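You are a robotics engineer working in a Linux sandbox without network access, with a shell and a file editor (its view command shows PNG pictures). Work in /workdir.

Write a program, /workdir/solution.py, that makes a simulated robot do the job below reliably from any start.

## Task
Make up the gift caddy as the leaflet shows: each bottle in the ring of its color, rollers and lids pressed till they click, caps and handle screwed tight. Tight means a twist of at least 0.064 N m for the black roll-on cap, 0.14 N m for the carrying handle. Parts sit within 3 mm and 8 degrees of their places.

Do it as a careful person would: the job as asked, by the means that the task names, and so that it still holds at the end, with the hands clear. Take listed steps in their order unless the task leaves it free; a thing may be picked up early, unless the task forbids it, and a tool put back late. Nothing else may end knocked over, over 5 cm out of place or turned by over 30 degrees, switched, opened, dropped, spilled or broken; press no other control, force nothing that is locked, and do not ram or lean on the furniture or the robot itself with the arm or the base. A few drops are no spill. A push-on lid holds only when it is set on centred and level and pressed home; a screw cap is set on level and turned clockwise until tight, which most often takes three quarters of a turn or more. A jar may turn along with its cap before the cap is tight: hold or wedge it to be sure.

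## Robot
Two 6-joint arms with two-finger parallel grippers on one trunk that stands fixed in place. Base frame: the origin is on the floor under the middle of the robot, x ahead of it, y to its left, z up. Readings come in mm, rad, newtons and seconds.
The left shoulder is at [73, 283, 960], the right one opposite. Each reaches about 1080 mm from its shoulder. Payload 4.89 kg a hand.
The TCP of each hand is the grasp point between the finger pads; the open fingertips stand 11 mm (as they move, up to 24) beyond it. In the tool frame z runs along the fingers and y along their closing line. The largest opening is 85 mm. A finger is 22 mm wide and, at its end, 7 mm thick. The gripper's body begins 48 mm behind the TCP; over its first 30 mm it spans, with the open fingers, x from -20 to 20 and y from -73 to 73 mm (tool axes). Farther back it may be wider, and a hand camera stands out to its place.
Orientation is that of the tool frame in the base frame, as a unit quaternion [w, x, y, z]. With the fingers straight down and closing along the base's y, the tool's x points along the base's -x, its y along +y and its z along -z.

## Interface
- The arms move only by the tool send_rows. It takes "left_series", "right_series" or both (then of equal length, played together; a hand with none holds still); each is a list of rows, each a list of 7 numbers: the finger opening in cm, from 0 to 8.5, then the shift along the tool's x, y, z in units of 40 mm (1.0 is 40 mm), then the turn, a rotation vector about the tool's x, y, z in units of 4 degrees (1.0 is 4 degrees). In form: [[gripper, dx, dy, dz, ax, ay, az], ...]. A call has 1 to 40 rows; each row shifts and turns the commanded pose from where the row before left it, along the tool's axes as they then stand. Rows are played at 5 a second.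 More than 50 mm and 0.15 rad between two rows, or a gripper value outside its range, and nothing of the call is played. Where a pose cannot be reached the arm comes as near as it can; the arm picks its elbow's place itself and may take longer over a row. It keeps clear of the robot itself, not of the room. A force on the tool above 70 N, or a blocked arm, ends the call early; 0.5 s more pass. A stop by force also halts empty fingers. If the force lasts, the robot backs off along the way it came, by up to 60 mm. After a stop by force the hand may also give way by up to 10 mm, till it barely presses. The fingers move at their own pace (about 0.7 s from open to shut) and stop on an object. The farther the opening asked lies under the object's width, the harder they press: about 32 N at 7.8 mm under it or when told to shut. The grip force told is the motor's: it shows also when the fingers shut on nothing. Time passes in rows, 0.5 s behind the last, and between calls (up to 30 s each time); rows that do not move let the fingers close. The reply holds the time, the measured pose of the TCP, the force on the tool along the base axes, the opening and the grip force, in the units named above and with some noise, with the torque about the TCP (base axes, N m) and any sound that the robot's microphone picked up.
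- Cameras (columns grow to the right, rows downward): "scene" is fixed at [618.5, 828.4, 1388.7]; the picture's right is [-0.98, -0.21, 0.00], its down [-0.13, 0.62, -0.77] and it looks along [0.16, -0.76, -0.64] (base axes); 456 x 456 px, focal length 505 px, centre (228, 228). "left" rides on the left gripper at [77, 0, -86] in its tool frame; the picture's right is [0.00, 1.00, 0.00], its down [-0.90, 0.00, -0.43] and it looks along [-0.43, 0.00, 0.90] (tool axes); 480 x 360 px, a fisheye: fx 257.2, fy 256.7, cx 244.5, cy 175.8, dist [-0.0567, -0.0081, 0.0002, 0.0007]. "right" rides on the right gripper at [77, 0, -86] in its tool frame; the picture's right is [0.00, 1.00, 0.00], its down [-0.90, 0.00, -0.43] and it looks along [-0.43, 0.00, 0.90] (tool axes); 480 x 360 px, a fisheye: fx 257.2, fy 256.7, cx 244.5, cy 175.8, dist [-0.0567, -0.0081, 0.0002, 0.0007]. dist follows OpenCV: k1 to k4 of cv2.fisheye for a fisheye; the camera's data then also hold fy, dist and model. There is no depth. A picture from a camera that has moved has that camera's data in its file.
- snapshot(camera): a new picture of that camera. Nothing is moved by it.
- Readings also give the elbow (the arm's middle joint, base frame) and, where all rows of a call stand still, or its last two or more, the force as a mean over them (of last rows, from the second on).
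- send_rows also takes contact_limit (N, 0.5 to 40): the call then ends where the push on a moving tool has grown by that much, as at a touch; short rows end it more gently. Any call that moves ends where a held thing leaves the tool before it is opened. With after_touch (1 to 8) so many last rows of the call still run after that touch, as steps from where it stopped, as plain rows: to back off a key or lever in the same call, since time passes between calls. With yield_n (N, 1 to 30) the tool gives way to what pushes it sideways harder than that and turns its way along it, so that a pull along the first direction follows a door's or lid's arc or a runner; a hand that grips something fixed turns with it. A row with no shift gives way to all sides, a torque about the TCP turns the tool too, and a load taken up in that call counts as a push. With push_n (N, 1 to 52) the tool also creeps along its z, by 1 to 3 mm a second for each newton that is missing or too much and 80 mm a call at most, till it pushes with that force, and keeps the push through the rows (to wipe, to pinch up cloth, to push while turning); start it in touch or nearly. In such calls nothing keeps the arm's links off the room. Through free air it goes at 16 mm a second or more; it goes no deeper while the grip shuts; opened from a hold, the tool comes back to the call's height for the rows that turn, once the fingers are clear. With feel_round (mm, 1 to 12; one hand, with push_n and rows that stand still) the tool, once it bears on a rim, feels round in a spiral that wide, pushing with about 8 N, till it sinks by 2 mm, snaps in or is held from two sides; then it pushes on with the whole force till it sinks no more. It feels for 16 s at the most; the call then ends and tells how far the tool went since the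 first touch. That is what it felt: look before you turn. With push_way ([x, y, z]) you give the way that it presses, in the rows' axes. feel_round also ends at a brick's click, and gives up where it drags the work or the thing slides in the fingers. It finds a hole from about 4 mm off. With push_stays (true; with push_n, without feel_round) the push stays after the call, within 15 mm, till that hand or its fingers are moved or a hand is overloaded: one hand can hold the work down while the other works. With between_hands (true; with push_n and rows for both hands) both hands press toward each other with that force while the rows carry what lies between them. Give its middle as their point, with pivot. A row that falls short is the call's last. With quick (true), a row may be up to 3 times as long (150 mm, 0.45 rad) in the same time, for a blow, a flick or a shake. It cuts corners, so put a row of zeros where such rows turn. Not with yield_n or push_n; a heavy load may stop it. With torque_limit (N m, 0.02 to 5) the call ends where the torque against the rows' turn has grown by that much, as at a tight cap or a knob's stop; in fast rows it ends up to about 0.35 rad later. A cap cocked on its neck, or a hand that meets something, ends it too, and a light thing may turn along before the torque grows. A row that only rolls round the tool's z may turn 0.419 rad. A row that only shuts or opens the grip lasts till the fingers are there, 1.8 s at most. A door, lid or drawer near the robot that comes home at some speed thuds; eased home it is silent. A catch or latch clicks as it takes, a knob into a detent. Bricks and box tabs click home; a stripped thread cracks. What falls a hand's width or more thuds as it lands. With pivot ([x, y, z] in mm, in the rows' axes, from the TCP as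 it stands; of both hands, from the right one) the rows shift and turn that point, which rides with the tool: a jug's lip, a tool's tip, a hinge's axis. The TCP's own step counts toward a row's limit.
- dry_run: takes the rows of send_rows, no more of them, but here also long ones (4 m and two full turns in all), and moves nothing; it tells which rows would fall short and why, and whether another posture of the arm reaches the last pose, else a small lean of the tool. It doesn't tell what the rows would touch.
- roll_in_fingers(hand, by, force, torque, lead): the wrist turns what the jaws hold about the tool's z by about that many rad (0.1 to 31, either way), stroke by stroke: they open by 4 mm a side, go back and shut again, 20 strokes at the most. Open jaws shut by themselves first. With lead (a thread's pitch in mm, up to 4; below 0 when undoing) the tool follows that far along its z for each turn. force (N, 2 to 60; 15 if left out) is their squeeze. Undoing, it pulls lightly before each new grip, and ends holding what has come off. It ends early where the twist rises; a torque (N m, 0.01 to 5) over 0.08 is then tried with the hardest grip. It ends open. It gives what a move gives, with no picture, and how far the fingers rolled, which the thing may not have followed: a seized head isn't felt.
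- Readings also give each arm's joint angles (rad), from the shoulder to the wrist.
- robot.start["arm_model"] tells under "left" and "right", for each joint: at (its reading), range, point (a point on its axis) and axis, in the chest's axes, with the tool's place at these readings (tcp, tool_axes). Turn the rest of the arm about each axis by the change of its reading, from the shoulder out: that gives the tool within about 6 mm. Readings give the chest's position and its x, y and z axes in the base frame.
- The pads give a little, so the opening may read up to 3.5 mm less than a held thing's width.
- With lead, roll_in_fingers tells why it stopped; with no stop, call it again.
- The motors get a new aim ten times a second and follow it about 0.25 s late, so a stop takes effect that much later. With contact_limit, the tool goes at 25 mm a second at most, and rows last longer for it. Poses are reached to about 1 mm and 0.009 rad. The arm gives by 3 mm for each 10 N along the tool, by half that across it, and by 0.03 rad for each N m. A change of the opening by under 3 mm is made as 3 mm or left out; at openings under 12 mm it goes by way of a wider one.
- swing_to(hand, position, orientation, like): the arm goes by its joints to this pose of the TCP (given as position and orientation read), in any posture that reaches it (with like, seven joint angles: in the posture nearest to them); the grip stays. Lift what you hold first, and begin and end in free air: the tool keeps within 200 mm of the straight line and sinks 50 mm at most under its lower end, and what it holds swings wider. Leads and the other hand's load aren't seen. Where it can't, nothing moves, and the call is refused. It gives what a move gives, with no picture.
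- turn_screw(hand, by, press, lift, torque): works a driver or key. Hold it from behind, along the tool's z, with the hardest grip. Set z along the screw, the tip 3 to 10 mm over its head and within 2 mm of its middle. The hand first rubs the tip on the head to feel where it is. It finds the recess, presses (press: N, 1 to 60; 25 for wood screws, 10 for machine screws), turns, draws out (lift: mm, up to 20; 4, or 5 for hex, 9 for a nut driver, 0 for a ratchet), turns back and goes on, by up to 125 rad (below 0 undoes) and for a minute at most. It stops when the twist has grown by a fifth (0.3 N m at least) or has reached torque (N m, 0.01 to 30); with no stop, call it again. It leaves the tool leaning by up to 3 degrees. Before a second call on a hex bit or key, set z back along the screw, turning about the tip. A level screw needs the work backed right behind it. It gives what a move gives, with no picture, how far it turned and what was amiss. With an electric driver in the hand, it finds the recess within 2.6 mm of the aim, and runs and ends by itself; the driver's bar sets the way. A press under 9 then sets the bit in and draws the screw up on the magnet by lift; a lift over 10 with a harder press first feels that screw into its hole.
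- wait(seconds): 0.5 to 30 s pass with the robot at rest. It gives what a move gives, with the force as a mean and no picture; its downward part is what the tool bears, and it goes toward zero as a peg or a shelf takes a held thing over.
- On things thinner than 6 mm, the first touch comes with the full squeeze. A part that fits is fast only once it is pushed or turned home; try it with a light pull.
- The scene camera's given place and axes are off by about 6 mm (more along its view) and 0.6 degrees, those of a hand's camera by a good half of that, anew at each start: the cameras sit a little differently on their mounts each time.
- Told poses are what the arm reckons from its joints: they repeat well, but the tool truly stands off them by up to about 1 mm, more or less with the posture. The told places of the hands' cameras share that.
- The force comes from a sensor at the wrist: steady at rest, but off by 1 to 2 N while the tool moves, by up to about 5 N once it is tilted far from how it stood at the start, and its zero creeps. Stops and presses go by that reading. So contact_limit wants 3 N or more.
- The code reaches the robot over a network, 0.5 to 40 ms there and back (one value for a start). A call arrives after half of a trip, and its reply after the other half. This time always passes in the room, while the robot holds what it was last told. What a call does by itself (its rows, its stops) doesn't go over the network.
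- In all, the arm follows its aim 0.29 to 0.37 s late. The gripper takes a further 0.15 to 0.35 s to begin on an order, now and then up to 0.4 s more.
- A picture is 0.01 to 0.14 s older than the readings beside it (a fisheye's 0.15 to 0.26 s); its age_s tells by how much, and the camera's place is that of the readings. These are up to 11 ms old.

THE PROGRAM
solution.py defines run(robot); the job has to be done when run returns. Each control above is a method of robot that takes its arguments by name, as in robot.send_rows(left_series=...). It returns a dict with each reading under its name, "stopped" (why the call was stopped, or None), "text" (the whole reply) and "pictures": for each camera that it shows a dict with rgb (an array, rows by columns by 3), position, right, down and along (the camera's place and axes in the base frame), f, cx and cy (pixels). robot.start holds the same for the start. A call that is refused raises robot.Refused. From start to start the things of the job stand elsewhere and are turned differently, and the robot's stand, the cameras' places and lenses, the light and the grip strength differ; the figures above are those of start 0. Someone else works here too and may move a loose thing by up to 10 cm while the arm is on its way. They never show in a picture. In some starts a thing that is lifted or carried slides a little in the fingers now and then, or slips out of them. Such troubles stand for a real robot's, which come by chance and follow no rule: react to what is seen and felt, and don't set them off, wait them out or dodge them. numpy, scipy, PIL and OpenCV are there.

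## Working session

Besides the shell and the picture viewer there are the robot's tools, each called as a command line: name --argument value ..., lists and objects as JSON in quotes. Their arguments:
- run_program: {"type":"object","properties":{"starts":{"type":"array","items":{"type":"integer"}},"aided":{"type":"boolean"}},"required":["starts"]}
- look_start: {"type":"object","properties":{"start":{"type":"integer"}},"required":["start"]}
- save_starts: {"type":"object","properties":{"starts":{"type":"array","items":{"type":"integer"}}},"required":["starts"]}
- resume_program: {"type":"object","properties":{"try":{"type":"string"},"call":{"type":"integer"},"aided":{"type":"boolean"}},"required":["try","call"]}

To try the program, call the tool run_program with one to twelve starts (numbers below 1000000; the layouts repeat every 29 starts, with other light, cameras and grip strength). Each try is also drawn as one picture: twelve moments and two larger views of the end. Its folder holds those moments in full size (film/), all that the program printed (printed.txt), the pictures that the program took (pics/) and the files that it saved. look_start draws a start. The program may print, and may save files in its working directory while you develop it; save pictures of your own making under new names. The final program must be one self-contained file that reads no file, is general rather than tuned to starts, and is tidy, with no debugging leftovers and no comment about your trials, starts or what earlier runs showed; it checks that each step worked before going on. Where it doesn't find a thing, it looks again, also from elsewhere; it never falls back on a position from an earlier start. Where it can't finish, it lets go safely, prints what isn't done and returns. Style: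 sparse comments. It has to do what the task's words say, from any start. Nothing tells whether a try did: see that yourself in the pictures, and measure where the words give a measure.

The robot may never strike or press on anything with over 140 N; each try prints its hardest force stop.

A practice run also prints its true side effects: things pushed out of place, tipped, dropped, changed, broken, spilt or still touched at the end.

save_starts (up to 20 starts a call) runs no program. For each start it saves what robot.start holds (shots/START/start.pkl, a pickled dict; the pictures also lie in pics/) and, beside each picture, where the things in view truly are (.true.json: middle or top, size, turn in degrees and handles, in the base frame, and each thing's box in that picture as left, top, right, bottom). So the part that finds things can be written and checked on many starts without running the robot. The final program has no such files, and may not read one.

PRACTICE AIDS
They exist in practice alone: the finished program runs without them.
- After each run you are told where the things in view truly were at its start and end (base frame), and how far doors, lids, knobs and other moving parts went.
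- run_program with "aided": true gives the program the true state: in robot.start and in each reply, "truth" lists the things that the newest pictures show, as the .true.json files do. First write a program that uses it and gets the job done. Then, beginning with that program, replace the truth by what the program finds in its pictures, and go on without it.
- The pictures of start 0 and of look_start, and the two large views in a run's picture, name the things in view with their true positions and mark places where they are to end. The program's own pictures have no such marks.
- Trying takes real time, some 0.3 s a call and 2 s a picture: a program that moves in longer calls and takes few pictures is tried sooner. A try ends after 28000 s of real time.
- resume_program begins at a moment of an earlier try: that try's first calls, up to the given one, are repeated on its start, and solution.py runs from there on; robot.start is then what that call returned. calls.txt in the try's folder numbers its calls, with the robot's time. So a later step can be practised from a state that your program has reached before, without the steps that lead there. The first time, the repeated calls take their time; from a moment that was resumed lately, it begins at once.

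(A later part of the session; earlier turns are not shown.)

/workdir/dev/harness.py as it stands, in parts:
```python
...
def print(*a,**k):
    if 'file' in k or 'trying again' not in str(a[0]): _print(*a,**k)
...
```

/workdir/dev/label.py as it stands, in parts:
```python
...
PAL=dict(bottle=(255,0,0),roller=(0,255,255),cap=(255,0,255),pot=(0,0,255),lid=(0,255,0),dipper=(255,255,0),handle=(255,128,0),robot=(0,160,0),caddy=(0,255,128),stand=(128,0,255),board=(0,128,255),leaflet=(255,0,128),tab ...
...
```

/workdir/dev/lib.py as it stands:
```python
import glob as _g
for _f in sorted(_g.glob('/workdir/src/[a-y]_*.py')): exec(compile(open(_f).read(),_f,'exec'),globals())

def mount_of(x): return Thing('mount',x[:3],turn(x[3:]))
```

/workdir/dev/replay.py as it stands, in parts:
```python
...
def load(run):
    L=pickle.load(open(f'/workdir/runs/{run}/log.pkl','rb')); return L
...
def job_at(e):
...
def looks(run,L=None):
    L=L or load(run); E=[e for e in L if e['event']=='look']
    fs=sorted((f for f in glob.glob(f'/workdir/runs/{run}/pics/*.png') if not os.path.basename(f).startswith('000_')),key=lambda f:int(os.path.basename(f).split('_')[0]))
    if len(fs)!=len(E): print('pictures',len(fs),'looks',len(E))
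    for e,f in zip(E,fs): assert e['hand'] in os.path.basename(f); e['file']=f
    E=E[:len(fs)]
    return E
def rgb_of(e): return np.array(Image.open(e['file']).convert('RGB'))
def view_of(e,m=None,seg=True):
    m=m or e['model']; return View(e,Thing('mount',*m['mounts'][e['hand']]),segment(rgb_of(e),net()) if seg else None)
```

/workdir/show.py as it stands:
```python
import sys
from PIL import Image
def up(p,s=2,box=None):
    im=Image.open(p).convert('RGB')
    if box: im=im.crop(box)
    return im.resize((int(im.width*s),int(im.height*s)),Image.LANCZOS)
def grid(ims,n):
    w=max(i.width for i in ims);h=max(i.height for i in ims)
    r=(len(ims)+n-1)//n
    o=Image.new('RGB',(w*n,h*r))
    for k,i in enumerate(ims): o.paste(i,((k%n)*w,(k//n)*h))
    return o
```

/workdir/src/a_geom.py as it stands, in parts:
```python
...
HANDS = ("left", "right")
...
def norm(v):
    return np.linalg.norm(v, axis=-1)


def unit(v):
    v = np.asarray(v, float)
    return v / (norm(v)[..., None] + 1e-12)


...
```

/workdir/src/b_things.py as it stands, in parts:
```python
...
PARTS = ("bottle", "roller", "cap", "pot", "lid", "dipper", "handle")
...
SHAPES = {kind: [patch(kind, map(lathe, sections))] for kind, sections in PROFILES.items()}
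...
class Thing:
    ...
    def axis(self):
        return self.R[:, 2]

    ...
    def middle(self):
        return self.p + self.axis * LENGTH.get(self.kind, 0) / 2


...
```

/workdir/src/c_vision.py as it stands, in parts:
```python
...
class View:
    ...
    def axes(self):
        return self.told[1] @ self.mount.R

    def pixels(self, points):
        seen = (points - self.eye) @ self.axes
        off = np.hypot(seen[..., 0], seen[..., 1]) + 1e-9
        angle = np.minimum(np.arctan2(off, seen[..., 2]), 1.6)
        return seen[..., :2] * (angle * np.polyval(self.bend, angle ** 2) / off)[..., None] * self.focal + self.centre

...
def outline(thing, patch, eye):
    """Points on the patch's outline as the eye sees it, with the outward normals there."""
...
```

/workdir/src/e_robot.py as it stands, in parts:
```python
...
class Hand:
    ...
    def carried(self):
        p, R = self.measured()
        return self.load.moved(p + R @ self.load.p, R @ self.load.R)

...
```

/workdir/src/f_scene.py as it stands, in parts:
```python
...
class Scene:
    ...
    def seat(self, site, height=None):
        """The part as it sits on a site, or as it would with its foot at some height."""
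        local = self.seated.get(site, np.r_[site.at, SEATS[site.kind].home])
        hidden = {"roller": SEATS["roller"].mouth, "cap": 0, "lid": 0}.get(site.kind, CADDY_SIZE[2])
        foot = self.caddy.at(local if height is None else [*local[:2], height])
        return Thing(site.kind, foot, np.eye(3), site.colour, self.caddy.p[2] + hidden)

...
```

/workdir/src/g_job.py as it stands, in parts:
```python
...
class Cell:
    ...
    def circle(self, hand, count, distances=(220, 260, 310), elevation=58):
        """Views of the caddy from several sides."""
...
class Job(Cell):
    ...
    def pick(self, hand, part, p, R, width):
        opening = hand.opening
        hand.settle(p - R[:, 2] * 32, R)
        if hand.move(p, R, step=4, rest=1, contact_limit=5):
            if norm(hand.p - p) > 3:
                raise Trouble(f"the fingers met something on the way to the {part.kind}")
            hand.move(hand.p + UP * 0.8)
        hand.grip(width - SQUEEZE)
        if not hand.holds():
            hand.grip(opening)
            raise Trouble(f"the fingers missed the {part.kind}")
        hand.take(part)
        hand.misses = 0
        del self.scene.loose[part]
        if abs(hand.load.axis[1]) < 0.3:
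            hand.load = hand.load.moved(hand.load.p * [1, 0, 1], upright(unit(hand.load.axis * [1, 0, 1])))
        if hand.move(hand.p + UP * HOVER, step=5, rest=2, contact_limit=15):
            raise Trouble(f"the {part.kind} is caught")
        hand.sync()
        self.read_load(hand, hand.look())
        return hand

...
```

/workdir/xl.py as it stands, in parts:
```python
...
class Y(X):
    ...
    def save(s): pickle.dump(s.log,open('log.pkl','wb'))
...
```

```bash
cd /workdir; cat dev/replay.py dev/mk2.py dev/review.py; cat dev/label.py; cat dev/showds.py
```

```text
from lib import *
import pickle,json,glob,os
from PIL import Image
NET=[None]
def net(path='/workdir/dev/net3.pkl'):
    if NET[0] is None: NET[0]=pickle.load(open(path,'rb'))
    return NET[0]
START=pickle.load(open(sorted(glob.glob('/workdir/shots/*/start.pkl'))[0],'rb'))
def load(run):
    L=pickle.load(open(f'/workdir/runs/{run}/log.pkl','rb')); return L
def thing(a): return a and Thing(*a[:4])
class FakeRobot:
    class Refused(Exception): pass
    def __init__(s,state): s.start=dict(START); s.start.update(state)
def job_at(e):
    global unpack,WEIGHTS
    import lib; lib.WEIGHTS=''; lib.unpack=lambda t:net()
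    j=Job(FakeRobot(e['state'])); m=e['model']; s=j.scene
    s.caddy=thing(m['caddy']); s.boards=[*map(thing,m['boards'])]; s.leaflet=thing(m['leaflet']); s.loose={thing(a):1. for a in m['loose']}
    s.seated={Site(*k):v.copy() for k,v in m['seated'].items()}; s.bounds=m['bounds']; j.done={Site(*k) for k in m['done']}
    s.bare=m.get('bare')
    for h in j.hands: h.load=thing(m['loads'][h.name]); h.mount.p,h.mount.R=m['mounts'][h.name]
    return j
def looks(run,L=None):
    L=L or load(run); E=[e for e in L if e['event']=='look']
    fs=sorted((f for f in glob.glob(f'/workdir/runs/{run}/pics/*.png') if not os.path.basename(f).startswith('000_')),key=lambda f:int(os.path.basename(f).split('_')[0]))
    if len(fs)!=len(E): print('pictures',len(fs),'looks',len(E))
    for e,f in zip(E,fs): assert e['hand'] in os.path.basename(f); e['file']=f
    E=E[:len(fs)]
    return E
def rgb_of(e): return np.array(Image.open(e['file']).convert('RGB'))
def view_of(e,m=None,seg=True):
    m=m or e['model']; return View(e,Thing('mount',*m['mounts'][e['hand']]),segment(rgb_of(e),net()) if seg else None)
# labels for the pictures of aided runs
from refine import *
import replay,copy,time
from replay import load,looks,thing,rgb_of,net
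NAMES={'bottle':'bottle','pot':'pot','dipper':'dipper','roller':'roller','cap':'cap','lid':'lid','handle':'handle'}
COL={'lavender':'lavender','tea':'green','rose':'rose','citrus':'citrus'}
def axis_at(t,az): return heading(np.float64(az))*np.sin(rad(t))+UP*np.cos(rad(t))
def to_frame(v,p,R):
    u=copy.copy(v); u.told=((v.told[0]-p)@R,R.T@v.told[1]); return u
def from_frame(t,p,R): return t.moved(p+R@t.p,R@t.R)
def ang(a,b): return np.degrees(np.arccos(np.clip(a@b,-1,1)))
def label_run(run,most=190,verbose=True):
    L=load(run); E=looks(run,L); lay=int(run.split('start')[1])%29; sv=[e for e in L if e['event']=='survey']
    if not sv: return []
    M0=sv[0]['model']; F=pickle.load(open(f'/workdir/dev/fits/{58+lay}.pkl','rb')) if lay<28 else None
    clean=undump(F['things']) if F else []
    table=F['table'] if F else (round((M0['bounds']['p'][1,0]-M0['bounds']['half'][1,0]-593)/50)*50+593,round((M0['bounds']['p'][2,1]+M0['bounds']['half'][2,1]+643)/50)*50-643)
    grasp=0
    for e in L:
        grasp+=e['event']=='pick'; e['grasp']=grasp
    keep=[]
    for e in E:
        if e['tag']=='survey': e['model']=M0
        e['sig']=np.r_[e['position'],100*np.array(e['along']),e['state'][OTHER[e['hand']]+'_position']]
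        if all(o['grasp']!=e['grasp'] or norm(o['sig']-e['sig'])>6 for o in keep): keep.append(e)
    rng=np.random.default_rng(0)
    def worth(e):
        ld=[a[0] for a in e['model']['loads'].values() if a]
        return rng.random()+.6*bool(ld)+.5*any(k in('roller','handle','dipper') for k in ld)+.2*(e['tag']=='survey')+.3*(e['tag']=='screw')
    ids=sorted(np.argsort([-worth(e) for e in keep])[:most]); E=[keep[i] for i in ids]
    V=[]; clusters=[]; caddy=thing(M0['caddy'])
    fixed=[t for t in clean if t.kind not in PARTS and t.kind!='caddy'] or [*map(thing,M0['boards']),thing(M0['leaflet'])]
    for e in E:
        e['rgb']=rgb_of(e); v=View(e,Thing('mount',*M0['mounts'][e['hand']]),segment(e['rgb'],net())); V.append(v); m=e['model']; st=e['state']
        v.img=(np.sqrt(cv2.GaussianBlur(e['rgb'].astype(np.float32),(0,0),.5)/255+.01)*1.5).astype(np.float16)
        e['tool']={h:pose_of(st,h) for h in HANDS}; items=[]; c=thing(m['caddy'])
        tc=[t for t in e['truth'] if 'caddy' in t['name']]; e['bad']=False
        def fits(c): return norm(c.p[:2]-tc[0]['centre'][:2])<2.2 and abs((np.degrees(azimuth(c.R[:,0]))-tc[0]['yaw']+180)%360-180)<1.3
        if not tc or fits(c): caddy=c if tc else caddy
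        elif not fits(caddy): caddy=Thing('caddy',[*tc[0]['centre'][:2],740],turn(UP*rad(tc[0]['yaw'])))
        e['caddy']=caddy=caddy.moved([*caddy.p[:2],740],caddy.R)
        loads={h:from_frame(thing(a),*e['tool'][h]) for h,a in m['loads'].items() if a and st[h+'_grasp_force']>8}
        sc=Scene(0); sc.caddy=caddy; sc.seated={Site(*k):x for k,x in m['seated'].items()}
        model=[(t,h) for h,t in loads.items()]+[(thing(a),None) for a in m['loose']]+[(sc.seat(k),None) for k in sc.seated]
        for t in e['truth']:
            k=t['name'].split()[-1]
            if k not in PARTS: continue
            it=dict(kind=k,c=np.array(t['centre']),tilt=t['tilt'],yaw=t['yaw'],colour=COL.get(t['name'].split()[0]) if k=='bottle' else None,hand=None,guess=None,true=True)
            near=[x for x in model if x[0].kind==k and norm(x[0].middle-it['c'])<(14+LENGTH[k]/4 if x[1] else 9)]
            if near: x=min(near,key=lambda x:norm(x[0].middle-it['c'])); model.remove(x); it['guess'],it['hand']=x
            items.append(it)
        for t,h in model:
            if sum(i['kind']==t.kind for i in items)<COUNT[t.kind]:
                items.append(dict(kind=t.kind,c=t.middle,tilt=tilt(t),yaw=None,colour=t.colour if t.kind=='bottle' else None,hand=h,guess=t,true=False,cut=len(e['truth'])>=16 and t.kind in('cap','lid','handle')))
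        for it in items:
            p,R=it['frame']=e['tool'][it['hand']] if it['hand'] else (np.zeros(3),np.eye(3)); it['lc']=(it['c']-p)@R; it['e']=e; it['v']=v
            for C in clusters:
                a=C[0]
                if a['kind']==it['kind'] and a['hand']==it['hand'] and norm(np.mean([x['lc'] for x in C[-5:]],0)-it['lc'])<(2.6 if it['hand'] else 1.5) and (a['e']['grasp']==e['grasp'] if it['hand'] else abs(a['tilt']-it['tilt'])<4 and (it['tilt']<5 or it['tilt']>175 or not(a['true'] and it['true']) or abs((a['yaw']-it['yaw']+180)%360-180)<5)):
                    C.append(it); break
            else: clusters.append([it])
        e['items']=items
    def compose(e):
        return [e['caddy'],*fixed,*[it['thing'] for it in e['items'] if it.get('thing')]]
    # first poses
    for C in clusters:
        a=([x for x in C if x['true']] or C)[0]; k=a['kind']; T=[x for x in C if x['true']] or C; c=np.mean([x['lc'] for x in T],0); R=a['frame'][1]
        same=[t for t in clean if t.kind==k and not a['hand'] and norm(t.middle-c)<(1.6 if a['true'] else 5) and (abs(tilt(t)-a['tilt'])<7 or not a['true'])]
        if same and a['true'] and 80<a['tilt']<100 and abs(np.sin(azimuth(same[0].axis)-rad(a['yaw'])))<.97: same=[]
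        if same: opts=[same[0].moved(same[0].p,same[0].R)]
        elif not a['true']: opts=[cand(k,c,a['guess'].axis@R)]
        elif a['tilt']<1.5 and not a['hand'] or a['tilt']>178.5: opts=[cand(k,c,axis_at(180*(a['tilt']>90),0)@R)]
        else:
            A=[axis_at(a['tilt'],z)@R for z in (rad(a['yaw'])+np.array([1,-1])*np.pi/2 if abs(a['tilt']-90)<3 else np.arange(72)*np.pi/36)]
            miss=[np.sqrt(np.mean([(ang(x['frame'][1]@u,UP)-x['tilt'])**2 for x in T]))+(max(abs(u[1])-.03,0)*20*(abs(a['guess'].axis@R[:,1])<.1)+.03*ang(u,a['guess'].axis@R) if a['hand'] else 0) for u in A]
            opts=[]
            for i in np.argsort(miss):
                if miss[i]<min(miss)+2.5 and all(ang(A[i],o.axis)>14 for o in opts): opts.append(cand(k,c,A[i]))
        if a['hand'] and abs(opts[0].axis[1])<.1:
            for o in opts: o.p[1]-=o.middle[1]
        C[0]['opts']=opts; C[0]['clean']=bool(same); C[0]['c0']=c
        for x in C: x['thing']=from_frame(opts[0],*x['frame']); x['thing'].colour=x['colour']
    # cameras, by what stands still
    for e,v in zip(E,V):
        still=[t for t in [e['caddy'],*fixed,*[it['thing'] for it in e['items'] if not it['hand'] and it['kind'] in('pot','lid','cap','bottle')]] if t.kind!='leaflet' and dot(unit(t.middle-v.eye),v.axes[:,2])>.4]
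        old=v.eye,v.axes; m0=v.mount; v.mount=m0.moved(m0.p,m0.R); still=[t.moved(t.p,t.R) for t in still]
        adjust({v.mount:slack(.5,.002),**{t:slack((.4,.4,.05),1e-4,.004) for t in still}},[(t,v) for t in still],(4,3,2))
        dR=v.axes@old[1].T; p,R=e['tool'][e['hand']]; e['tool'][e['hand']]=(v.eye+dR@(p-old[0]),dR@R); e['shift']=v.eye-old[0]
        for it in e['items']:
            if it['hand']: it['frame']=e['tool'][it['hand']]
        e['things']={id(t):t for t in still}
    def occlude(e,v):
        C=Canvas(v)
        for t in compose(e):
            for P in SHAPES[t.kind][0].pieces: C.draw(P,t.p,t.R,1)
        v.depth=C.z.astype(np.float16); C.c[:]=0
        for h in HANDS:
            for P in gripper(min(max(e['state'][h+'_gripper_width'],0),85.3)): C.draw(P,*e['tool'][h],2,cache=False)
        v.robot=cv2.dilate((C.c==2).astype(np.uint8),np.ones((5,5)))>0
    for e,v in zip(E,V): occlude(e,v)
    class W:
        def __init__(s,v): s.__dict__=dict(v.__dict__); s.img=v.img.astype(np.float32); s.depth=v.depth.astype(np.float32)
    WV=type('WV',(W,View),{})
    for C in clusters:
        a=C[0]; k=a['kind']; true=any(x['true'] for x in C)
        vs=[WV(u) for u in near_views(a['opts'][0],[to_frame(x['v'],*x['frame']) for x in C if not a['hand'] or x['e']['hand']==a['hand']],8)]
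        if a['hand']: vs=vs[:4]
        best=a['opts'][0]; a['score']=None
        if vs:
            level=not a['hand'] and (abs(best.axis[2])>.9999 or abs(best.axis[2])<.02)
            prior=slack((.9,.3,.9) if a['hand'] else .15 if a['clean'] else .3 if true else 1,(1e-3 if level else .006 if a['clean'] else .012 if LENGTH[k]>60 else .03),.03 if level else None)/4*len(vs)
            opts=[pfit(o,vs,prior*(1 if len(a['opts'])==1 else np.r_[1,1,1,.3,.3,.3]),(4,3,2,2,1.5)) for o in a['opts'][:10]]
            best=max(opts,key=lambda o:pscore(o,vs)+(len(opts)>1)*.5*merit(o,vs)+.03*(o is opts[0])); a['score']=pscore(best,vs); a['agree']=agreement(best,vs)
        a['best']=best
        for x in C:
            t=x['thing']=from_frame(best,*x['frame']); t.colour=x['colour']; x['cluster']=a
            if x['hand'] and x['hand']!=x['e']['hand'] and near_views(t,[x['v']]): pfit(t,[WV(x['v'])],slack(.5,.004),(3,2,2,1.5)); x['moved']=t.middle-from_frame(best,*x['frame']).middle
    out=[]
    for e,v in zip(E,V):
        off=set()
        for it in e['items']:
            t=it['thing']; a=it['cluster']
            if not it['true']:
                if not it['cut']:
                    C=Canvas(v); [C.draw(P,t.p,t.R,1) for P in SHAPES[t.kind][0].pieces]; n=((C.c>0)&(C.z<v.depth+1)&~v.robot).sum()
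                    if n>400: it['thing']=None; off.add(t.kind)
                elif not a['clean'] and a['score'] is not None and a['score']<.12 and a['agree']<.3: off.add(t.kind); e['bad']=bool(it['hand'])
        off|={k for k in('cap','lid','handle') if len(e['truth'])>=16 and sum(i['kind']==k for i in e['items'])<COUNT[k]}
        h=e['hand']; o=OTHER[h]; far=e['tool'][o]; mv=[it['moved'] for it in e['items'] if 'moved' in it]
        code=render(e,v,compose(e),table,own=e['tool'][h],far=(far[0]+sum(mv),far[1]))
        e['code']=code; e['off']=tuple(off); v.img=v.depth=v.robot=v.maps=None
        if not e['bad']: out.append(e)
    if verbose: print(run,len(out),'pictures; shift rms',np.std([e['shift'] for e in E],0).round(2),'off',sum(bool(e['off']) for e in out),'held',' '.join('%s%.2f'%(C[0]['kind'][0],C[0]['score'] or 0) for C in clusters if C[0]['hand']),flush=True)
    for e,v in zip(E,V): e['view']=v
    return out
def weight(e):
    ld=[a[0] for a in e['model']['loads'].values() if a]; return 1+.5*bool(ld)+.7*any(k in('roller','handle') for k in ld)
if __name__=='__main__':
    if os.environ.get('NET'): net(os.environ['NET'])
    for run in sys.argv[2:]:
        t=time.time(); out=label_run(run)
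        if out:
            pack(f'/workdir/ds/{sys.argv[1]}/{run}',[(e['rgb'],e['code'],e['off'],weight(e)) for e in out])
            pickle.dump([dict(file=e['file'],tag=e['tag'],hand=e['hand'],view=(e['view'].told,e['view'].mount.p,e['view'].mount.R),tool=e['tool'],caddy=dump([e['caddy']])[0],things=[(*dump([i['thing']])[0],i['hand'],i['true']) for i in e['items'] if i['thing']]) for e in out],open(f'/workdir/ds/{sys.argv[1]}/{run}.info','wb'))
        print('%.0fs'%(time.time()-t),flush=True)
from label import *
from show import grid
def undump(L): return [Thing(*a) for a in L]
def crop(e,v,t,size=110,span=None,draw=True,label=''):
    span=span or (max(LENGTH[t.kind],2*RADIUS[t.kind])*.62+9)
    z=unit(t.middle-v.eye); x=unit(np.cross(v.axes[:,1],z)); y=np.cross(z,x); g=(np.arange(size)+.5-size/2)*2*span/size
    P=t.middle+g[None,:,None]*x+g[:,None,None]*y; im=cv2.remap(e['rgb'],v.pixels(P).astype(np.float32),None,cv2.INTER_CUBIC)
    im=np.ascontiguousarray((255*(im/255.)**.8).astype(np.uint8)); d=norm(t.middle-v.eye)
    for k,part in enumerate(SHAPES[t.kind] if draw else ()):
        if not shows(part,t.p,t.R,v.eye): continue
        Q=outline(t,part,v.eye)[0]-v.eye; uv=np.c_[Q@x,Q@y]/(Q@z)[:,None]*d*size/2/span+size/2-.5
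        for u in np.rint(uv).astype(int):
            if 0<=u[0]<size-1 and 0<=u[1]<size-1: im[u[1],u[0]]={'face':(0,255,0),'hollow':(0,0,255),'colour':(255,255,0)}.get(part.channel,(255,0,0))
    cv2.putText(im,label,(1,9),0,.33,(255,255,255),1); return im
def seen_best(t,E,V,T,n=2):
    out=[]
    for e,v in zip(E,V):
        u=v.pixels(t.middle)
        if not(40<u[0]<440 and 25<u[1]<215): continue
        d=norm(t.middle-v.eye); ray=unit(t.middle-v.eye)
        for o in T:
            if o is not t and o.kind in PARTS:
                for f in(.15,.5,.85):
                    c=o.at([0,0,LENGTH[o.kind]*f])-v.eye
                    if c@ray<norm(t.middle-v.eye) and norm(c-ray*(c@ray))<RADIUS[o.kind]+4: d+=60
        out.append((d,e,v))
    return [(e,v) for _,e,v in sorted(out,key=lambda a:a[0])[:n]]
def load_fit(s):
    D=load_start(s); F=pickle.load(open(f'/workdir/dev/fits/{s}.pkl','rb')); E=D['log']; return E,[View(e,mount_of(F['M'][e['hand']]),None) for e in E],F,undump(F['things'])
if __name__=='__main__':
    cond=eval('lambda t,src,s,i:'+sys.argv[1]); size=int(sys.argv[2]); n=int(sys.argv[3]); cols=int(sys.argv[4]); ims=[]
    for s in range(58,86):
        E,V,F,T=load_fit(s)
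        for i,(t,src) in enumerate(zip(T,F['src'])):
            if t.kind in PARTS and cond(t,src,s,i):
                ims.append(Image.fromarray(np.hstack([crop(e,v,t,size,label=f'{s}.{i}'*(k==0)) for k,(e,v) in enumerate(seen_best(t,E,V,T,n))])))
    print(len(ims)); grid(ims,cols).save('/workdir/v/a.png')
from data import *
from lib import *
from scipy.spatial import ConvexHull
CH={n:i for i,n in enumerate(CHANNELS)}; NC=len(CHANNELS); IGN=1<<30
def bits(*n): return sum(1<<CH[k] for k in n)
_rays={}
def cam_rays(v):
    k=(tuple(v.focal),tuple(v.centre))
    if k not in _rays:
        uv=np.stack(np.meshgrid(np.arange(480),np.arange(360)),-1); _rays[k]=(v.rays(uv)@v.axes).astype(np.float32)
    return _rays[k]@v.axes.T.astype(np.float32)
_pl={}
def planes(P,cache=True):
    k=P.tobytes()
    if k not in _pl or not cache:
        if np.ptp(P[:,2])<1e-6: P=np.vstack([P,P-[0,0,.01]])
        e=np.unique(np.round(ConvexHull(P).equations,6),axis=0).astype(np.float32)
        if not cache: return e
        _pl[k]=e
    return _pl[k]
class Canvas:
    def __init__(s,v): s.v=v; s.D=cam_rays(v); s.z=np.full((360,480),1e5,np.float32); s.c=np.zeros((360,480),np.int32)
    def cast(s,P,p,R,cache=True):
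        W=P@R.T+p; v=s.v
        if np.ptp(W,axis=0).max()>60 and len(W)<40: W=(W[:,None,None]+(W[None,:,None]-W[:,None,None])*np.linspace(0,1,9)[:,None]).reshape(-1,3)
        if (unit(W-v.eye)@v.axes[:,2]).max()<.3 and norm(W-v.eye).min()>np.ptp(W,axis=0).max(): return None
        uv=v.pixels(W); lo=np.clip(np.floor(uv.min(0))-6,0,[480,360]).astype(int); hi=np.clip(np.ceil(uv.max(0))+7,0,[480,360]).astype(int)
        if (hi<=lo).any(): return None
        roi=np.s_[lo[1]:hi[1],lo[0]:hi[0]]; E=planes(P,cache); n=(E[:,:3]@R.T).astype(np.float32); d=(E[:,3]+n@(v.eye-p)).astype(np.float32)
        a=s.D[roi]@n.T; a[abs(a)<1e-9]=1e-9; t=-d/a
        t0=np.where(a<0,t,-1e9).max(-1); t1=np.where(a>0,t,1e9).min(-1)
        return roi,np.where((t0<=t1)&(t0>0),t0,np.inf)
    def draw(s,P,p,R,code,bias=0,cache=True):
        r=s.cast(P,p,R,cache)
        if r is None: return
        roi,t=r; t=t-bias; m=t<s.z[roi]; s.z[roi][m]=t[m]; s.c[roi][m]=code
    def thing(s,t):
        S=SHAPES[t.kind]; base=bits(S[0].channel)
        for k,pt in enumerate(S):
            for i,P in enumerate(pt.pieces):
                ch=pt.channel
                if ch=='colour': ch=t.colour if t.kind=='bottle' else COLOURS[i]
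                code=base|bits(ch)
                if t.kind=='caddy' and k>1: code|=bits('face')
                if t.kind=='caddy' and k==3 and i<4: code|=bits(COLOURS[i])
                if pt.facing and np.ptp(P[:,2])<1e-6 and pt.facing*dot(s.v.eye-t.at(P.mean(0)),t.axis)<=0: continue
                s.draw(P,t.p,t.R,code,.05*k)
def prism(circles,x):
    a=np.arange(10)*np.pi/5; return np.array([(sx*x,y+r*np.cos(b),z+r*np.sin(b)) for y,z,r in circles for b in (a if r else [0]) for sx in(-1,1)])
def gripper(w):
    h,t=w/2,fingertip(w); sw=0.58-np.arcsin((h-5.7)/57.5); kn=(30.6+32.5*np.cos(sw),-83.3+32.5*np.sin(sw))
    f=[np.array([(sx*x,h+y,t+z) for sx in(-1,1) for x,z in PAD_OUTLINE for y in(.3,7.3)]),prism([(h+7,t-7,3),(h+8,t-44,6.5),(h+9,t-28,5)],7),
       prism([(h+7.5,t-44.5,6),(h+25.5,t-51,6)],7),prism([(h+25.5,t-51,6.5),(*kn,6.5)],13),prism([(h+7.5,t-44.5,6.5),(13.2,-77.3,6.5)],19),prism([(*kn,6),(30.6,-83.3,7)],8)]
    return f+[P*[1,-1,1] for P in f]+[prism([(-12,-54,0),(12,-54,0),(-22,-62,0),(22,-62,0),(-38,-90,0),(38,-90,0)],20),prism([(-20,-80,0),(20,-80,0),(-30,-140,0),(30,-140,0)],30)]
def pose_of(st,h): return np.array(st[h+'_position']),Rotation.from_quat(st[h+'_orientation'],scalar_first=True).as_matrix()
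ARMS={h:Arm(pickle.load(open('/workdir/shots/0/start.pkl','rb')),h) for h in HANDS}
def render(e,v,things,table,width=None,own=None,far=None):
    """Bit codes for each pixel; IGN marks unknown pixels."""
    C=Canvas(v); rgb=e['rgb']; h=e['hand']; st=e['state']
    D=C.D; t=(TABLE-v.eye[2])/np.minimum(D[...,2],-1e-6); X=v.eye+D*t[...,None].astype(np.float32)
    on=(X[...,0]>table[0])&(X[...,0]<table[0]+TSIZE[0])&(X[...,1]>table[1])&(X[...,1]<table[1]+TSIZE[1])
    f=cv2.blur(rgb,(3,3)).astype(np.float32)+4
    teal=(f[...,1]>1.17*f[...,0])&(X[...,0]>table[0]+230)&(X[...,1]<table[1]+260)
    teal=cv2.morphologyEx(teal.astype(np.uint8),cv2.MORPH_CLOSE,np.ones((7,7)))>0
    C.z[on]=t[on]; C.c[on&~teal]=bits('table')
    for th in things: C.thing(th)
    scene=C.c.copy(); p,R=own or pose_of(st,h); w=width or min(max(st[h+'_gripper_width'],0),85.3)
    G=Canvas.__new__(Canvas); G.v,G.D,G.z,G.c=v,D,np.full_like(C.z,1e5),np.zeros_like(C.c)
    GP=gripper(w)
    for P in (GP[0],GP[6],GP[1],GP[7]): G.draw(P,p,R,bits('robot'),cache=False)
    padpix=(G.c>0).astype(np.uint8)
    for P in GP: G.draw(P,p,R,bits('robot'),cache=False)
    for pad in pads(p,R,w):
        G.draw(SHAPES['pad'][0].pieces[0],pad.p,pad.R,bits('robot','face'),.4)
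    g=(G.c>0); front=G.z<C.z; u=g.astype(np.uint8); K=lambda n:cv2.getStructuringElement(cv2.MORPH_ELLIPSE,(n,n))
    near=C.z<norm(p-v.eye)+25
    band=(cv2.dilate(u,K(21))>0)&~(cv2.erode(u,K(11))>0)&~near
    tipzone=norm(unit(D)-unit(p+R@[0,w/2+3,fingertip(w)-12]-v.eye))<.2; tipzone|=norm(unit(D)-unit(p+R@[0,-w/2-3,fingertip(w)-12]-v.eye))<.2
    tipzone&=~(cv2.dilate((g&(padpix==0)).astype(np.uint8),K(5))>0)|(abs(D@R[:,1].astype(np.float32)-dot(p-v.eye,R[:,1])/norm(p-v.eye))<(w/2+8)/120)
    lum=f.mean(2); darkness=np.median(lum[g]) if g.any() else 40
    bg=np.percentile(lum[(scene==bits('table'))&~g],50) if ((scene==bits('table'))&~g).sum()>500 else 150
    dark=lum<darkness+.28*(bg-darkness)
    out=np.where(g&front,G.c,scene)
    clear=((scene&bits('table','board'))>0)|(scene==0)&on
    gd=cv2.dilate(u,K(21))>0
    padcore=(G.z<1e4)&tipzone
    out[band&clear&dark&~g&~tipzone]=bits('robot'); m=band&clear&~dark&g&~padcore; out[m]=scene[m]
    out[band&~clear&~(padcore|tipzone&~g)]|=IGN
    uv=np.stack(np.meshgrid(np.arange(480),np.arange(360)),-1); black=(norm(uv-v.centre)>250)&(cv2.blur(rgb,(3,3)).max(2)<22)|(norm(uv-v.centre)>263)
    out[black]=bits('robot'); out[(cv2.dilate(black.astype(np.uint8),K(7))>0)&~black]|=IGN
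    o=OTHER[h]; po,Ro=far or pose_of(st,o); wo=float(np.clip(st[o+'_gripper_width'],0,85)); A=ARMS[o]; hb=hand_balls(int(wo))
    B=np.vstack([carry(hb[hb[:,2]<fingertip(wo)-48],po,Ro),A.balls(np.delete(st[o+'_joint angles'],2)),ARMS[h].balls(np.delete(st[h+'_joint angles'],2))])
    Ds=D[::4,::4]; c=B[:,:3]-v.eye; al=Ds@c.T.astype(np.float32); hit=((dot(c,c)-al*al<(B[:,3]+np.where(B[:,3]>12,9,2))**2)&(al>0)&(al<C.z[::4,::4,None]+B[:,3]+4)).any(-1)
    G.z[:]=1e5; G.c[:]=0
    for P in gripper(wo): G.draw(P,po,Ro,bits('robot'),cache=False)
    for pad in pads(po,Ro,wo):
        G.draw(SHAPES['pad'][0].pieces[0],pad.p,pad.R,bits('robot','face'),.4)
    go=(G.c>0)&(G.z<C.z)&~(g&front)&~black; out[go]=G.c[go]
    if hit.any():
        hit=(cv2.resize(cv2.dilate(hit.astype(np.uint8),K(3)),(480,360),interpolation=cv2.INTER_NEAREST)>0)&~(g&front)&~(near&~go)
        sure=(cv2.erode(go.astype(np.uint8),K(5))>0)&hit|hit&dark&clear&(lum<darkness*1.4)&~black&(scene>0)
        out[hit]|=IGN; out[sure]=bits('robot')
    return out
TSIZE=(758,1210)
PAL=dict(bottle=(255,0,0),roller=(0,255,255),cap=(255,0,255),pot=(0,0,255),lid=(0,255,0),dipper=(255,255,0),handle=(255,128,0),robot=(0,160,0),caddy=(0,255,128),stand=(128,0,255),board=(0,128,255),leaflet=(255,0,128),table=(255,255,255),face=(0,0,0),hollow=(255,255,255))
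def overlay(rgb,code,k=2,skip=()):
    im=cv2.resize(rgb,None,fx=k,fy=k,interpolation=cv2.INTER_CUBIC); c=cv2.resize(code,None,fx=k,fy=k,interpolation=cv2.INTER_NEAREST)
    m=(c&IGN)>0; im[m]=im[m]*.7+np.array([0,0,70])
    for n in CHANNELS[::-1]:
        if n in skip: continue
        cs,_=cv2.findContours(((c>>CH[n])&1).astype(np.uint8),cv2.RETR_LIST,cv2.CHAIN_APPROX_NONE); cv2.drawContours(im,cs,-1,PAL.get(n,(90,90,255)),1)
    return im
def pack(name,items):
    """items: (rgb, code, channels to ignore, weight). Bit 29 in a code: table unknown there."""
    A=np.zeros((len(items),360,480,4),np.uint8); meta=[]
    for i,(rgb,code,off,wt) in enumerate(items):
        code=np.where(code&IGN,IGN,code); u,inv=np.unique(code,return_inverse=True); A[i,...,:3]=rgb; A[i,...,3]=inv.reshape(code.shape)
        u=np.r_[u,np.full(256-len(u),IGN)]; y=((u[:,None]>>np.arange(NC))&1).astype(np.uint8); w=np.ones_like(y)*((u&IGN)==0)[:,None]
        w[:,[CH[k] for k in off]]=0; w[(u>>29)&1>0,CH['table']]=0; sp=[]
        for k,rep in zip(PARTS+('caddy','hollow'),(1,2,1,1,1,2,3,1,.3)):
            if k in off: continue
            n,_,stt,cen=cv2.connectedComponentsWithStats(((code>>CH[k])&1).astype(np.uint8))
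            for j in range(1,n):
                if stt[j,4]>60: sp+=[cen[j]]*int(np.random.rand()+rep*min(3,np.sqrt(stt[j,4]/300)))
        meta.append(dict(y=y,wt=w.astype(np.uint8),spots=np.array(sp),w=wt*(.3+min(len(sp),12)/12)))
    os.makedirs(os.path.dirname(name),exist_ok=True); np.save(name+'.npy',A); pickle.dump(meta,open(name+'.pkl','wb'))
def paint(rgb,maps,k=1):
    im=rgb.astype(np.float32)*.75
    for n in PARTS+('caddy','hollow'):
        m=cv2.resize(maps[n],(480,360),interpolation=cv2.INTER_LINEAR)>127
        cs,_=cv2.findContours(m.astype(np.uint8),cv2.RETR_LIST,cv2.CHAIN_APPROX_NONE)
        if n in PARTS: im[m]+=np.array(PAL[n])*.25
        cv2.drawContours(im,cs,-1,PAL[n],1)
    return np.clip(im,0,255).astype(np.uint8)
# python showds.py dir/run cond n cols
from label import *
from show import grid
f='/workdir/ds/'+sys.argv[1]; A=np.load(f+'.npy',mmap_mode='r'); meta=pickle.load(open(f+'.pkl','rb')); info=pickle.load(open(f+'.info','rb'))
cond=eval('lambda tag,own,far,kinds:'+sys.argv[2]); ims=[]
I=[i for i,x in enumerate(info) if cond(x['tag'],[t[0] for t in x['things'] if t[4]==x['hand']],[t[0] for t in x['things'] if t[4]==OTHER[x['hand']]],None)]
n=int(sys.argv[3]); I=[I[int(k)] for k in np.linspace(0,len(I)-1,min(n,len(I)))]
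for i in I:
    a=np.array(A[i]); m=meta[i]; lut=(m['y'].astype(np.int64)<<np.arange(NC)).sum(1)|np.where(m['wt'].max(1)==0,IGN,0)
    im=overlay(np.ascontiguousarray(a[...,:3]),lut[a[...,3]].astype(np.int32),2,skip=('table',))
    im=im[90:570,240:720] if len(sys.argv)<6 else im
    im=np.ascontiguousarray(im); cv2.putText(im,str(i),(2,14),0,.5,(255,255,255),1); ims.append(Image.fromarray(im))
grid(ims,int(sys.argv[4])).save('/workdir/v/a.png')
```

```bash
cd /workdir/dev; export OPENBLAS_NUM_THREADS=1; sed -i 's/net3.pkl/net4.pkl/' replay.py; (NET=/workdir/dev/net4.pkl nohup python mk2.py b $(cd ../runs; ls -d 030_*) > m4.log 2>&1 &)
cat > ev.py <<'E'
# python ev.py run t0 t1 [cols] : the looks between two times; raw crop | net | model, round the load (or the picture's middle)
from replay import *
from label import PAL
from show import grid
def panel(e,after,size=220,span=32,centre=None):
    v=view_of(e); rgb=rgb_of(e); m=after['model']; j=job_at(dict(after,state=e['state']))
    loads=[h.carried() for h in j.hands if h.load]
    c=centre if centre is not None else loads[0].middle if loads else v.eye+v.axes[:,2]*170
    z=unit(c-v.eye); x=unit(np.cross(v.axes[:,1],z)); y=np.cross(z,x); g=(np.arange(size)+.5-size/2)*2*span/size
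    P=c+g[None,:,None]*x+g[:,None,None]*y; uv=v.pixels(P).astype(np.float32); im=cv2.remap(rgb,uv,None,cv2.INTER_CUBIC); im=np.ascontiguousarray((255*(im/255.)**.8).astype(np.uint8))
    b=im.copy(); d=norm(c-v.eye)
    for n in PARTS+('face','hollow'):
        k=cv2.remap(v.maps[n],uv/2-.25,None,cv2.INTER_LINEAR)>127; cv2.drawContours(b,cv2.findContours(k.astype(np.uint8),cv2.RETR_LIST,cv2.CHAIN_APPROX_NONE)[0],-1,PAL[n] if n!='face' else (0,255,0),1)
    for t in loads+[j.scene.seat(s) for s in j.scene.seated]+list(j.scene.loose):
        if norm(t.middle-c)>span*2+40: continue
        Q=outline(t,SHAPES[t.kind][0],v.eye)[0]-v.eye; u=np.c_[Q@x,Q@y]/(Q@z)[:,None]*d*size/2/span+size/2-.5
        for q in np.rint(u).astype(int): cv2.circle(b,tuple(map(int,q)),1,(255,255,0),-1)
    cv2.putText(im,'%.0f %s %s'%(e['t'],e['hand'][0],e['tag']),(2,12),0,.42,(255,255,255),1)
    return Image.fromarray(np.hstack([im,b]))
if __name__=='__main__':
    run=sys.argv[1]; L=load(run); E=looks(run,L); t0,t1=map(float,sys.argv[2:4]); span=float(os.environ.get('S',32)); C=os.environ.get('C'); ims=[]
    for e in E:
        if t0<=e['t']<=t1:
            i=[k for k,x in enumerate(L) if x is e][0]; after=next(x for x in L[i+1:] if x['event']!='look' and (x['event']!='read_load' or e['tag']=='pick'))
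            if after['t']>e['t']+2: after=e
            ims.append(panel(e,after,span=span,centre=C and np.array(eval(C),float) if C else None))
            h=[h for h in HANDS if e['model']['loads'][h]]
            if h:
                k=e['model']['loads'][h[0]][0]; c=job_at(dict(after,state=e['state'])).hands[h[0]=='right']
                if c.load: c=c.carried(); print('%.0f'%e['t'],e['hand'],c.middle.round(1),c.axis.round(2),[(t['centre'],t['tilt']) for t in e['truth'] if t['name'].endswith(k) and norm(t['centre']-c.middle)<50])
    grid(ims[:16],int(sys.argv[4]) if len(sys.argv)>4 else 3).save('/workdir/v/a.png')
E
python ev.py 030_start112 300 445 3
```

```text
Traceback (most recent call last):
  File "/workdir/dev/ev.py", line 21, in <module>
    run=sys.argv[1]; L=load(run); E=looks(run,L); t0,t1=map(float,sys.argv[2:4]); span=float(os.environ.get('S',32)); C=os.environ.get('C'); ims=[]
        ^^^
NameError: name 'sys' is not defined. Did you forget to import 'sys'?
```

View /workdir/v/a.png

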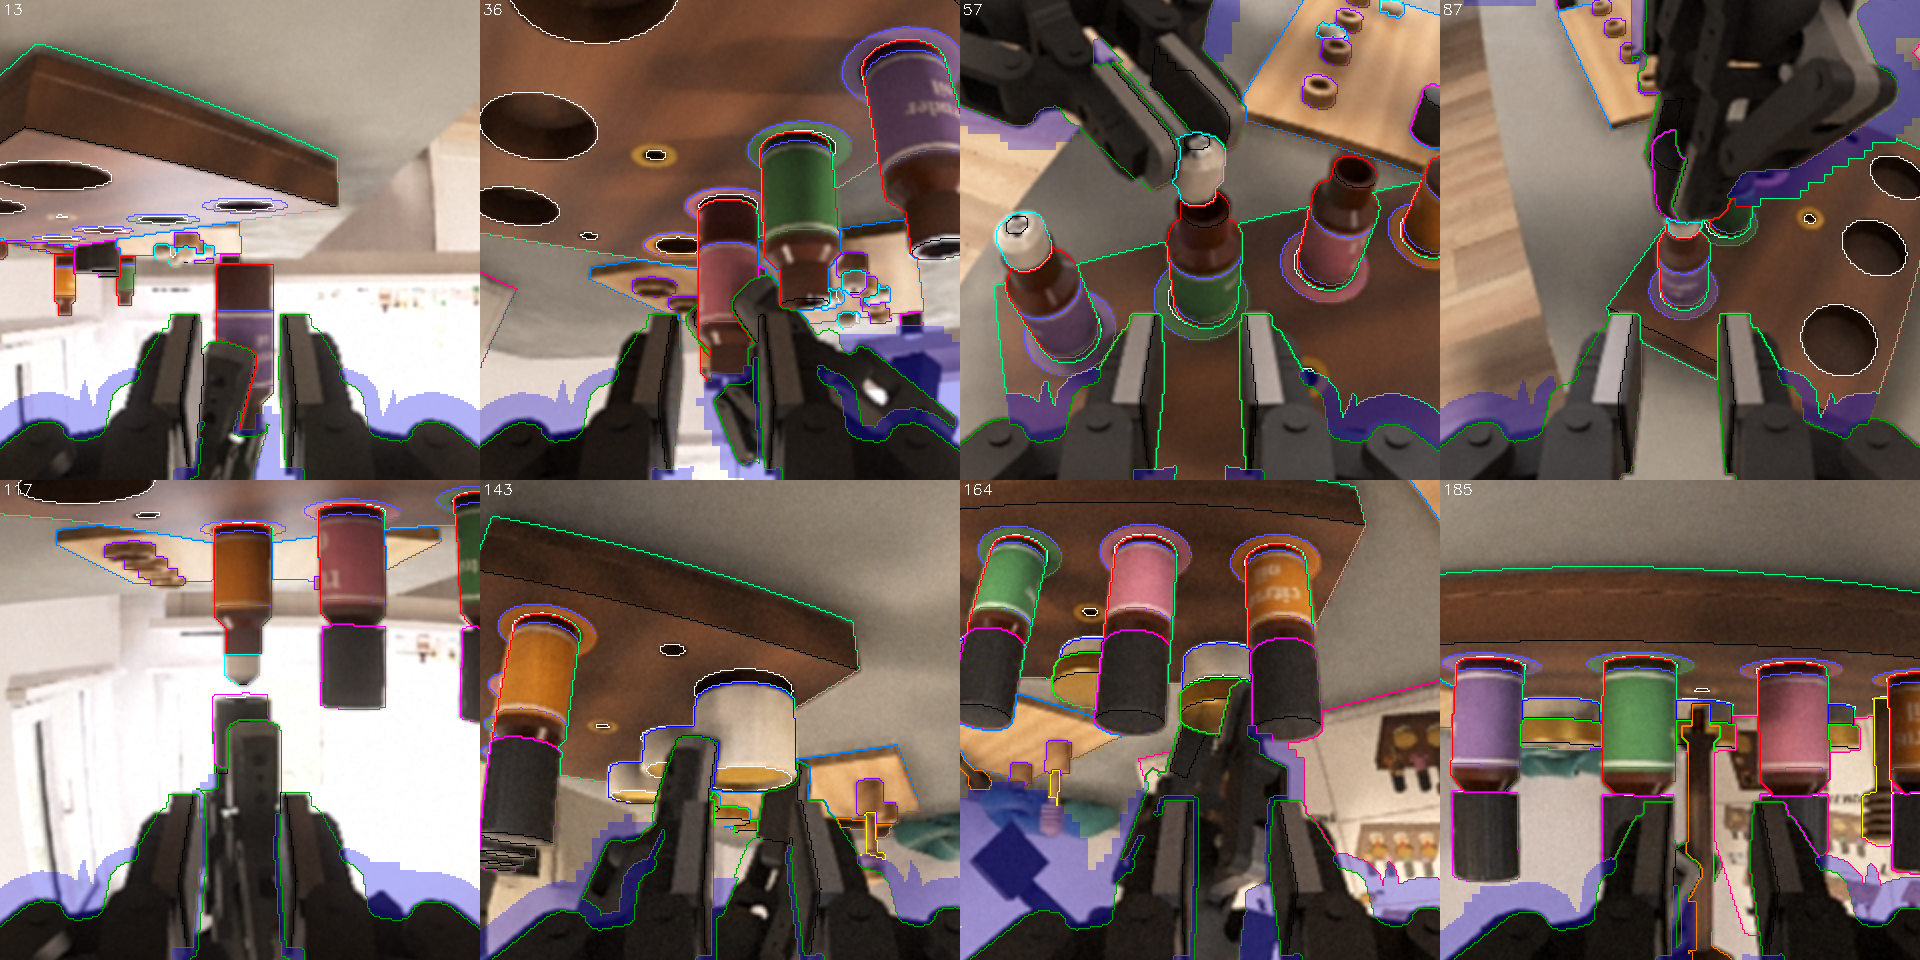

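```bash
cd /workdir/dev; export OPENBLAS_NUM_THREADS=1; sed -i 's/^from replay import \*/import sys\nfrom replay import */' ev.py; python ev.py 030_start112 300 445 3
```

```text
308 right [775.4 130.4 797.4] [-0.7  -0.71 -0.  ] [([774.0, 129.0, 797.0], 90)]
317 left [728.4  -7.2 855. ] [-0.08  0.08  0.99] [([729.0, -8.0, 861.0], 2)]
317 right [728.4  -7.2 855. ] [-0.08  0.08  0.99] [([729.0, -8.0, 861.0], 2)]
317 left [728.4  -7.2 855. ] [-0.08  0.08  0.99] [([729.0, -8.0, 861.0], 2)]
320 right [728.8  -9.3 839.9] [-0.01  0.02  1.  ] [([730.0, -10.0, 845.0], 7)]
320 left [728.8  -9.3 839.9] [-0.01  0.02  1.  ] [([730.0, -10.0, 845.0], 7)]
374 left [820.  201.8 794.6] [ 0.88 -0.25  0.41] [([819.0, 202.0, 799.0], 90)]
382 right [784.6 -10.2 859.5] [ 0. -0.  1.] [([780.0, -9.0, 860.0], 24)]
382 left [784.6 -10.2 859.5] [ 0. -0.  1.] [([780.0, -9.0, 860.0], 24)]
382 right [784.6 -10.2 859.5] [ 0. -0.  1.] [([780.0, -9.0, 860.0], 24)]
385 left [782.9  -9.8 837.7] [-0.01  0.    1.  ] [([780.0, -9.0, 839.0], 24)]
385 right [782.9  -9.8 837.7] [-0.01  0.    1.  ] [([780.0, -9.0, 839.0], 24)]
441 right [784.1 -10.9 861.3] [-0.01 -0.    1.  ] [([781.0, -10.0, 861.0], 24)]
441 left [784.1 -10.9 861.3] [-0.01 -0.    1.  ] [([781.0, -10.0, 861.0], 24)]
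441 right [784.1 -10.9 861.3] [-0.01 -0.    1.  ] [([781.0, -10.0, 861.0], 24)]
444 left [784.6 -11.9 838.8] [0.01 0.   1.  ] [([782.0, -11.0, 838.0], 25)]
444 right [784.6 -11.9 838.8] [0.01 0.   1.  ] [([782.0, -11.0, 838.0], 25)]
```

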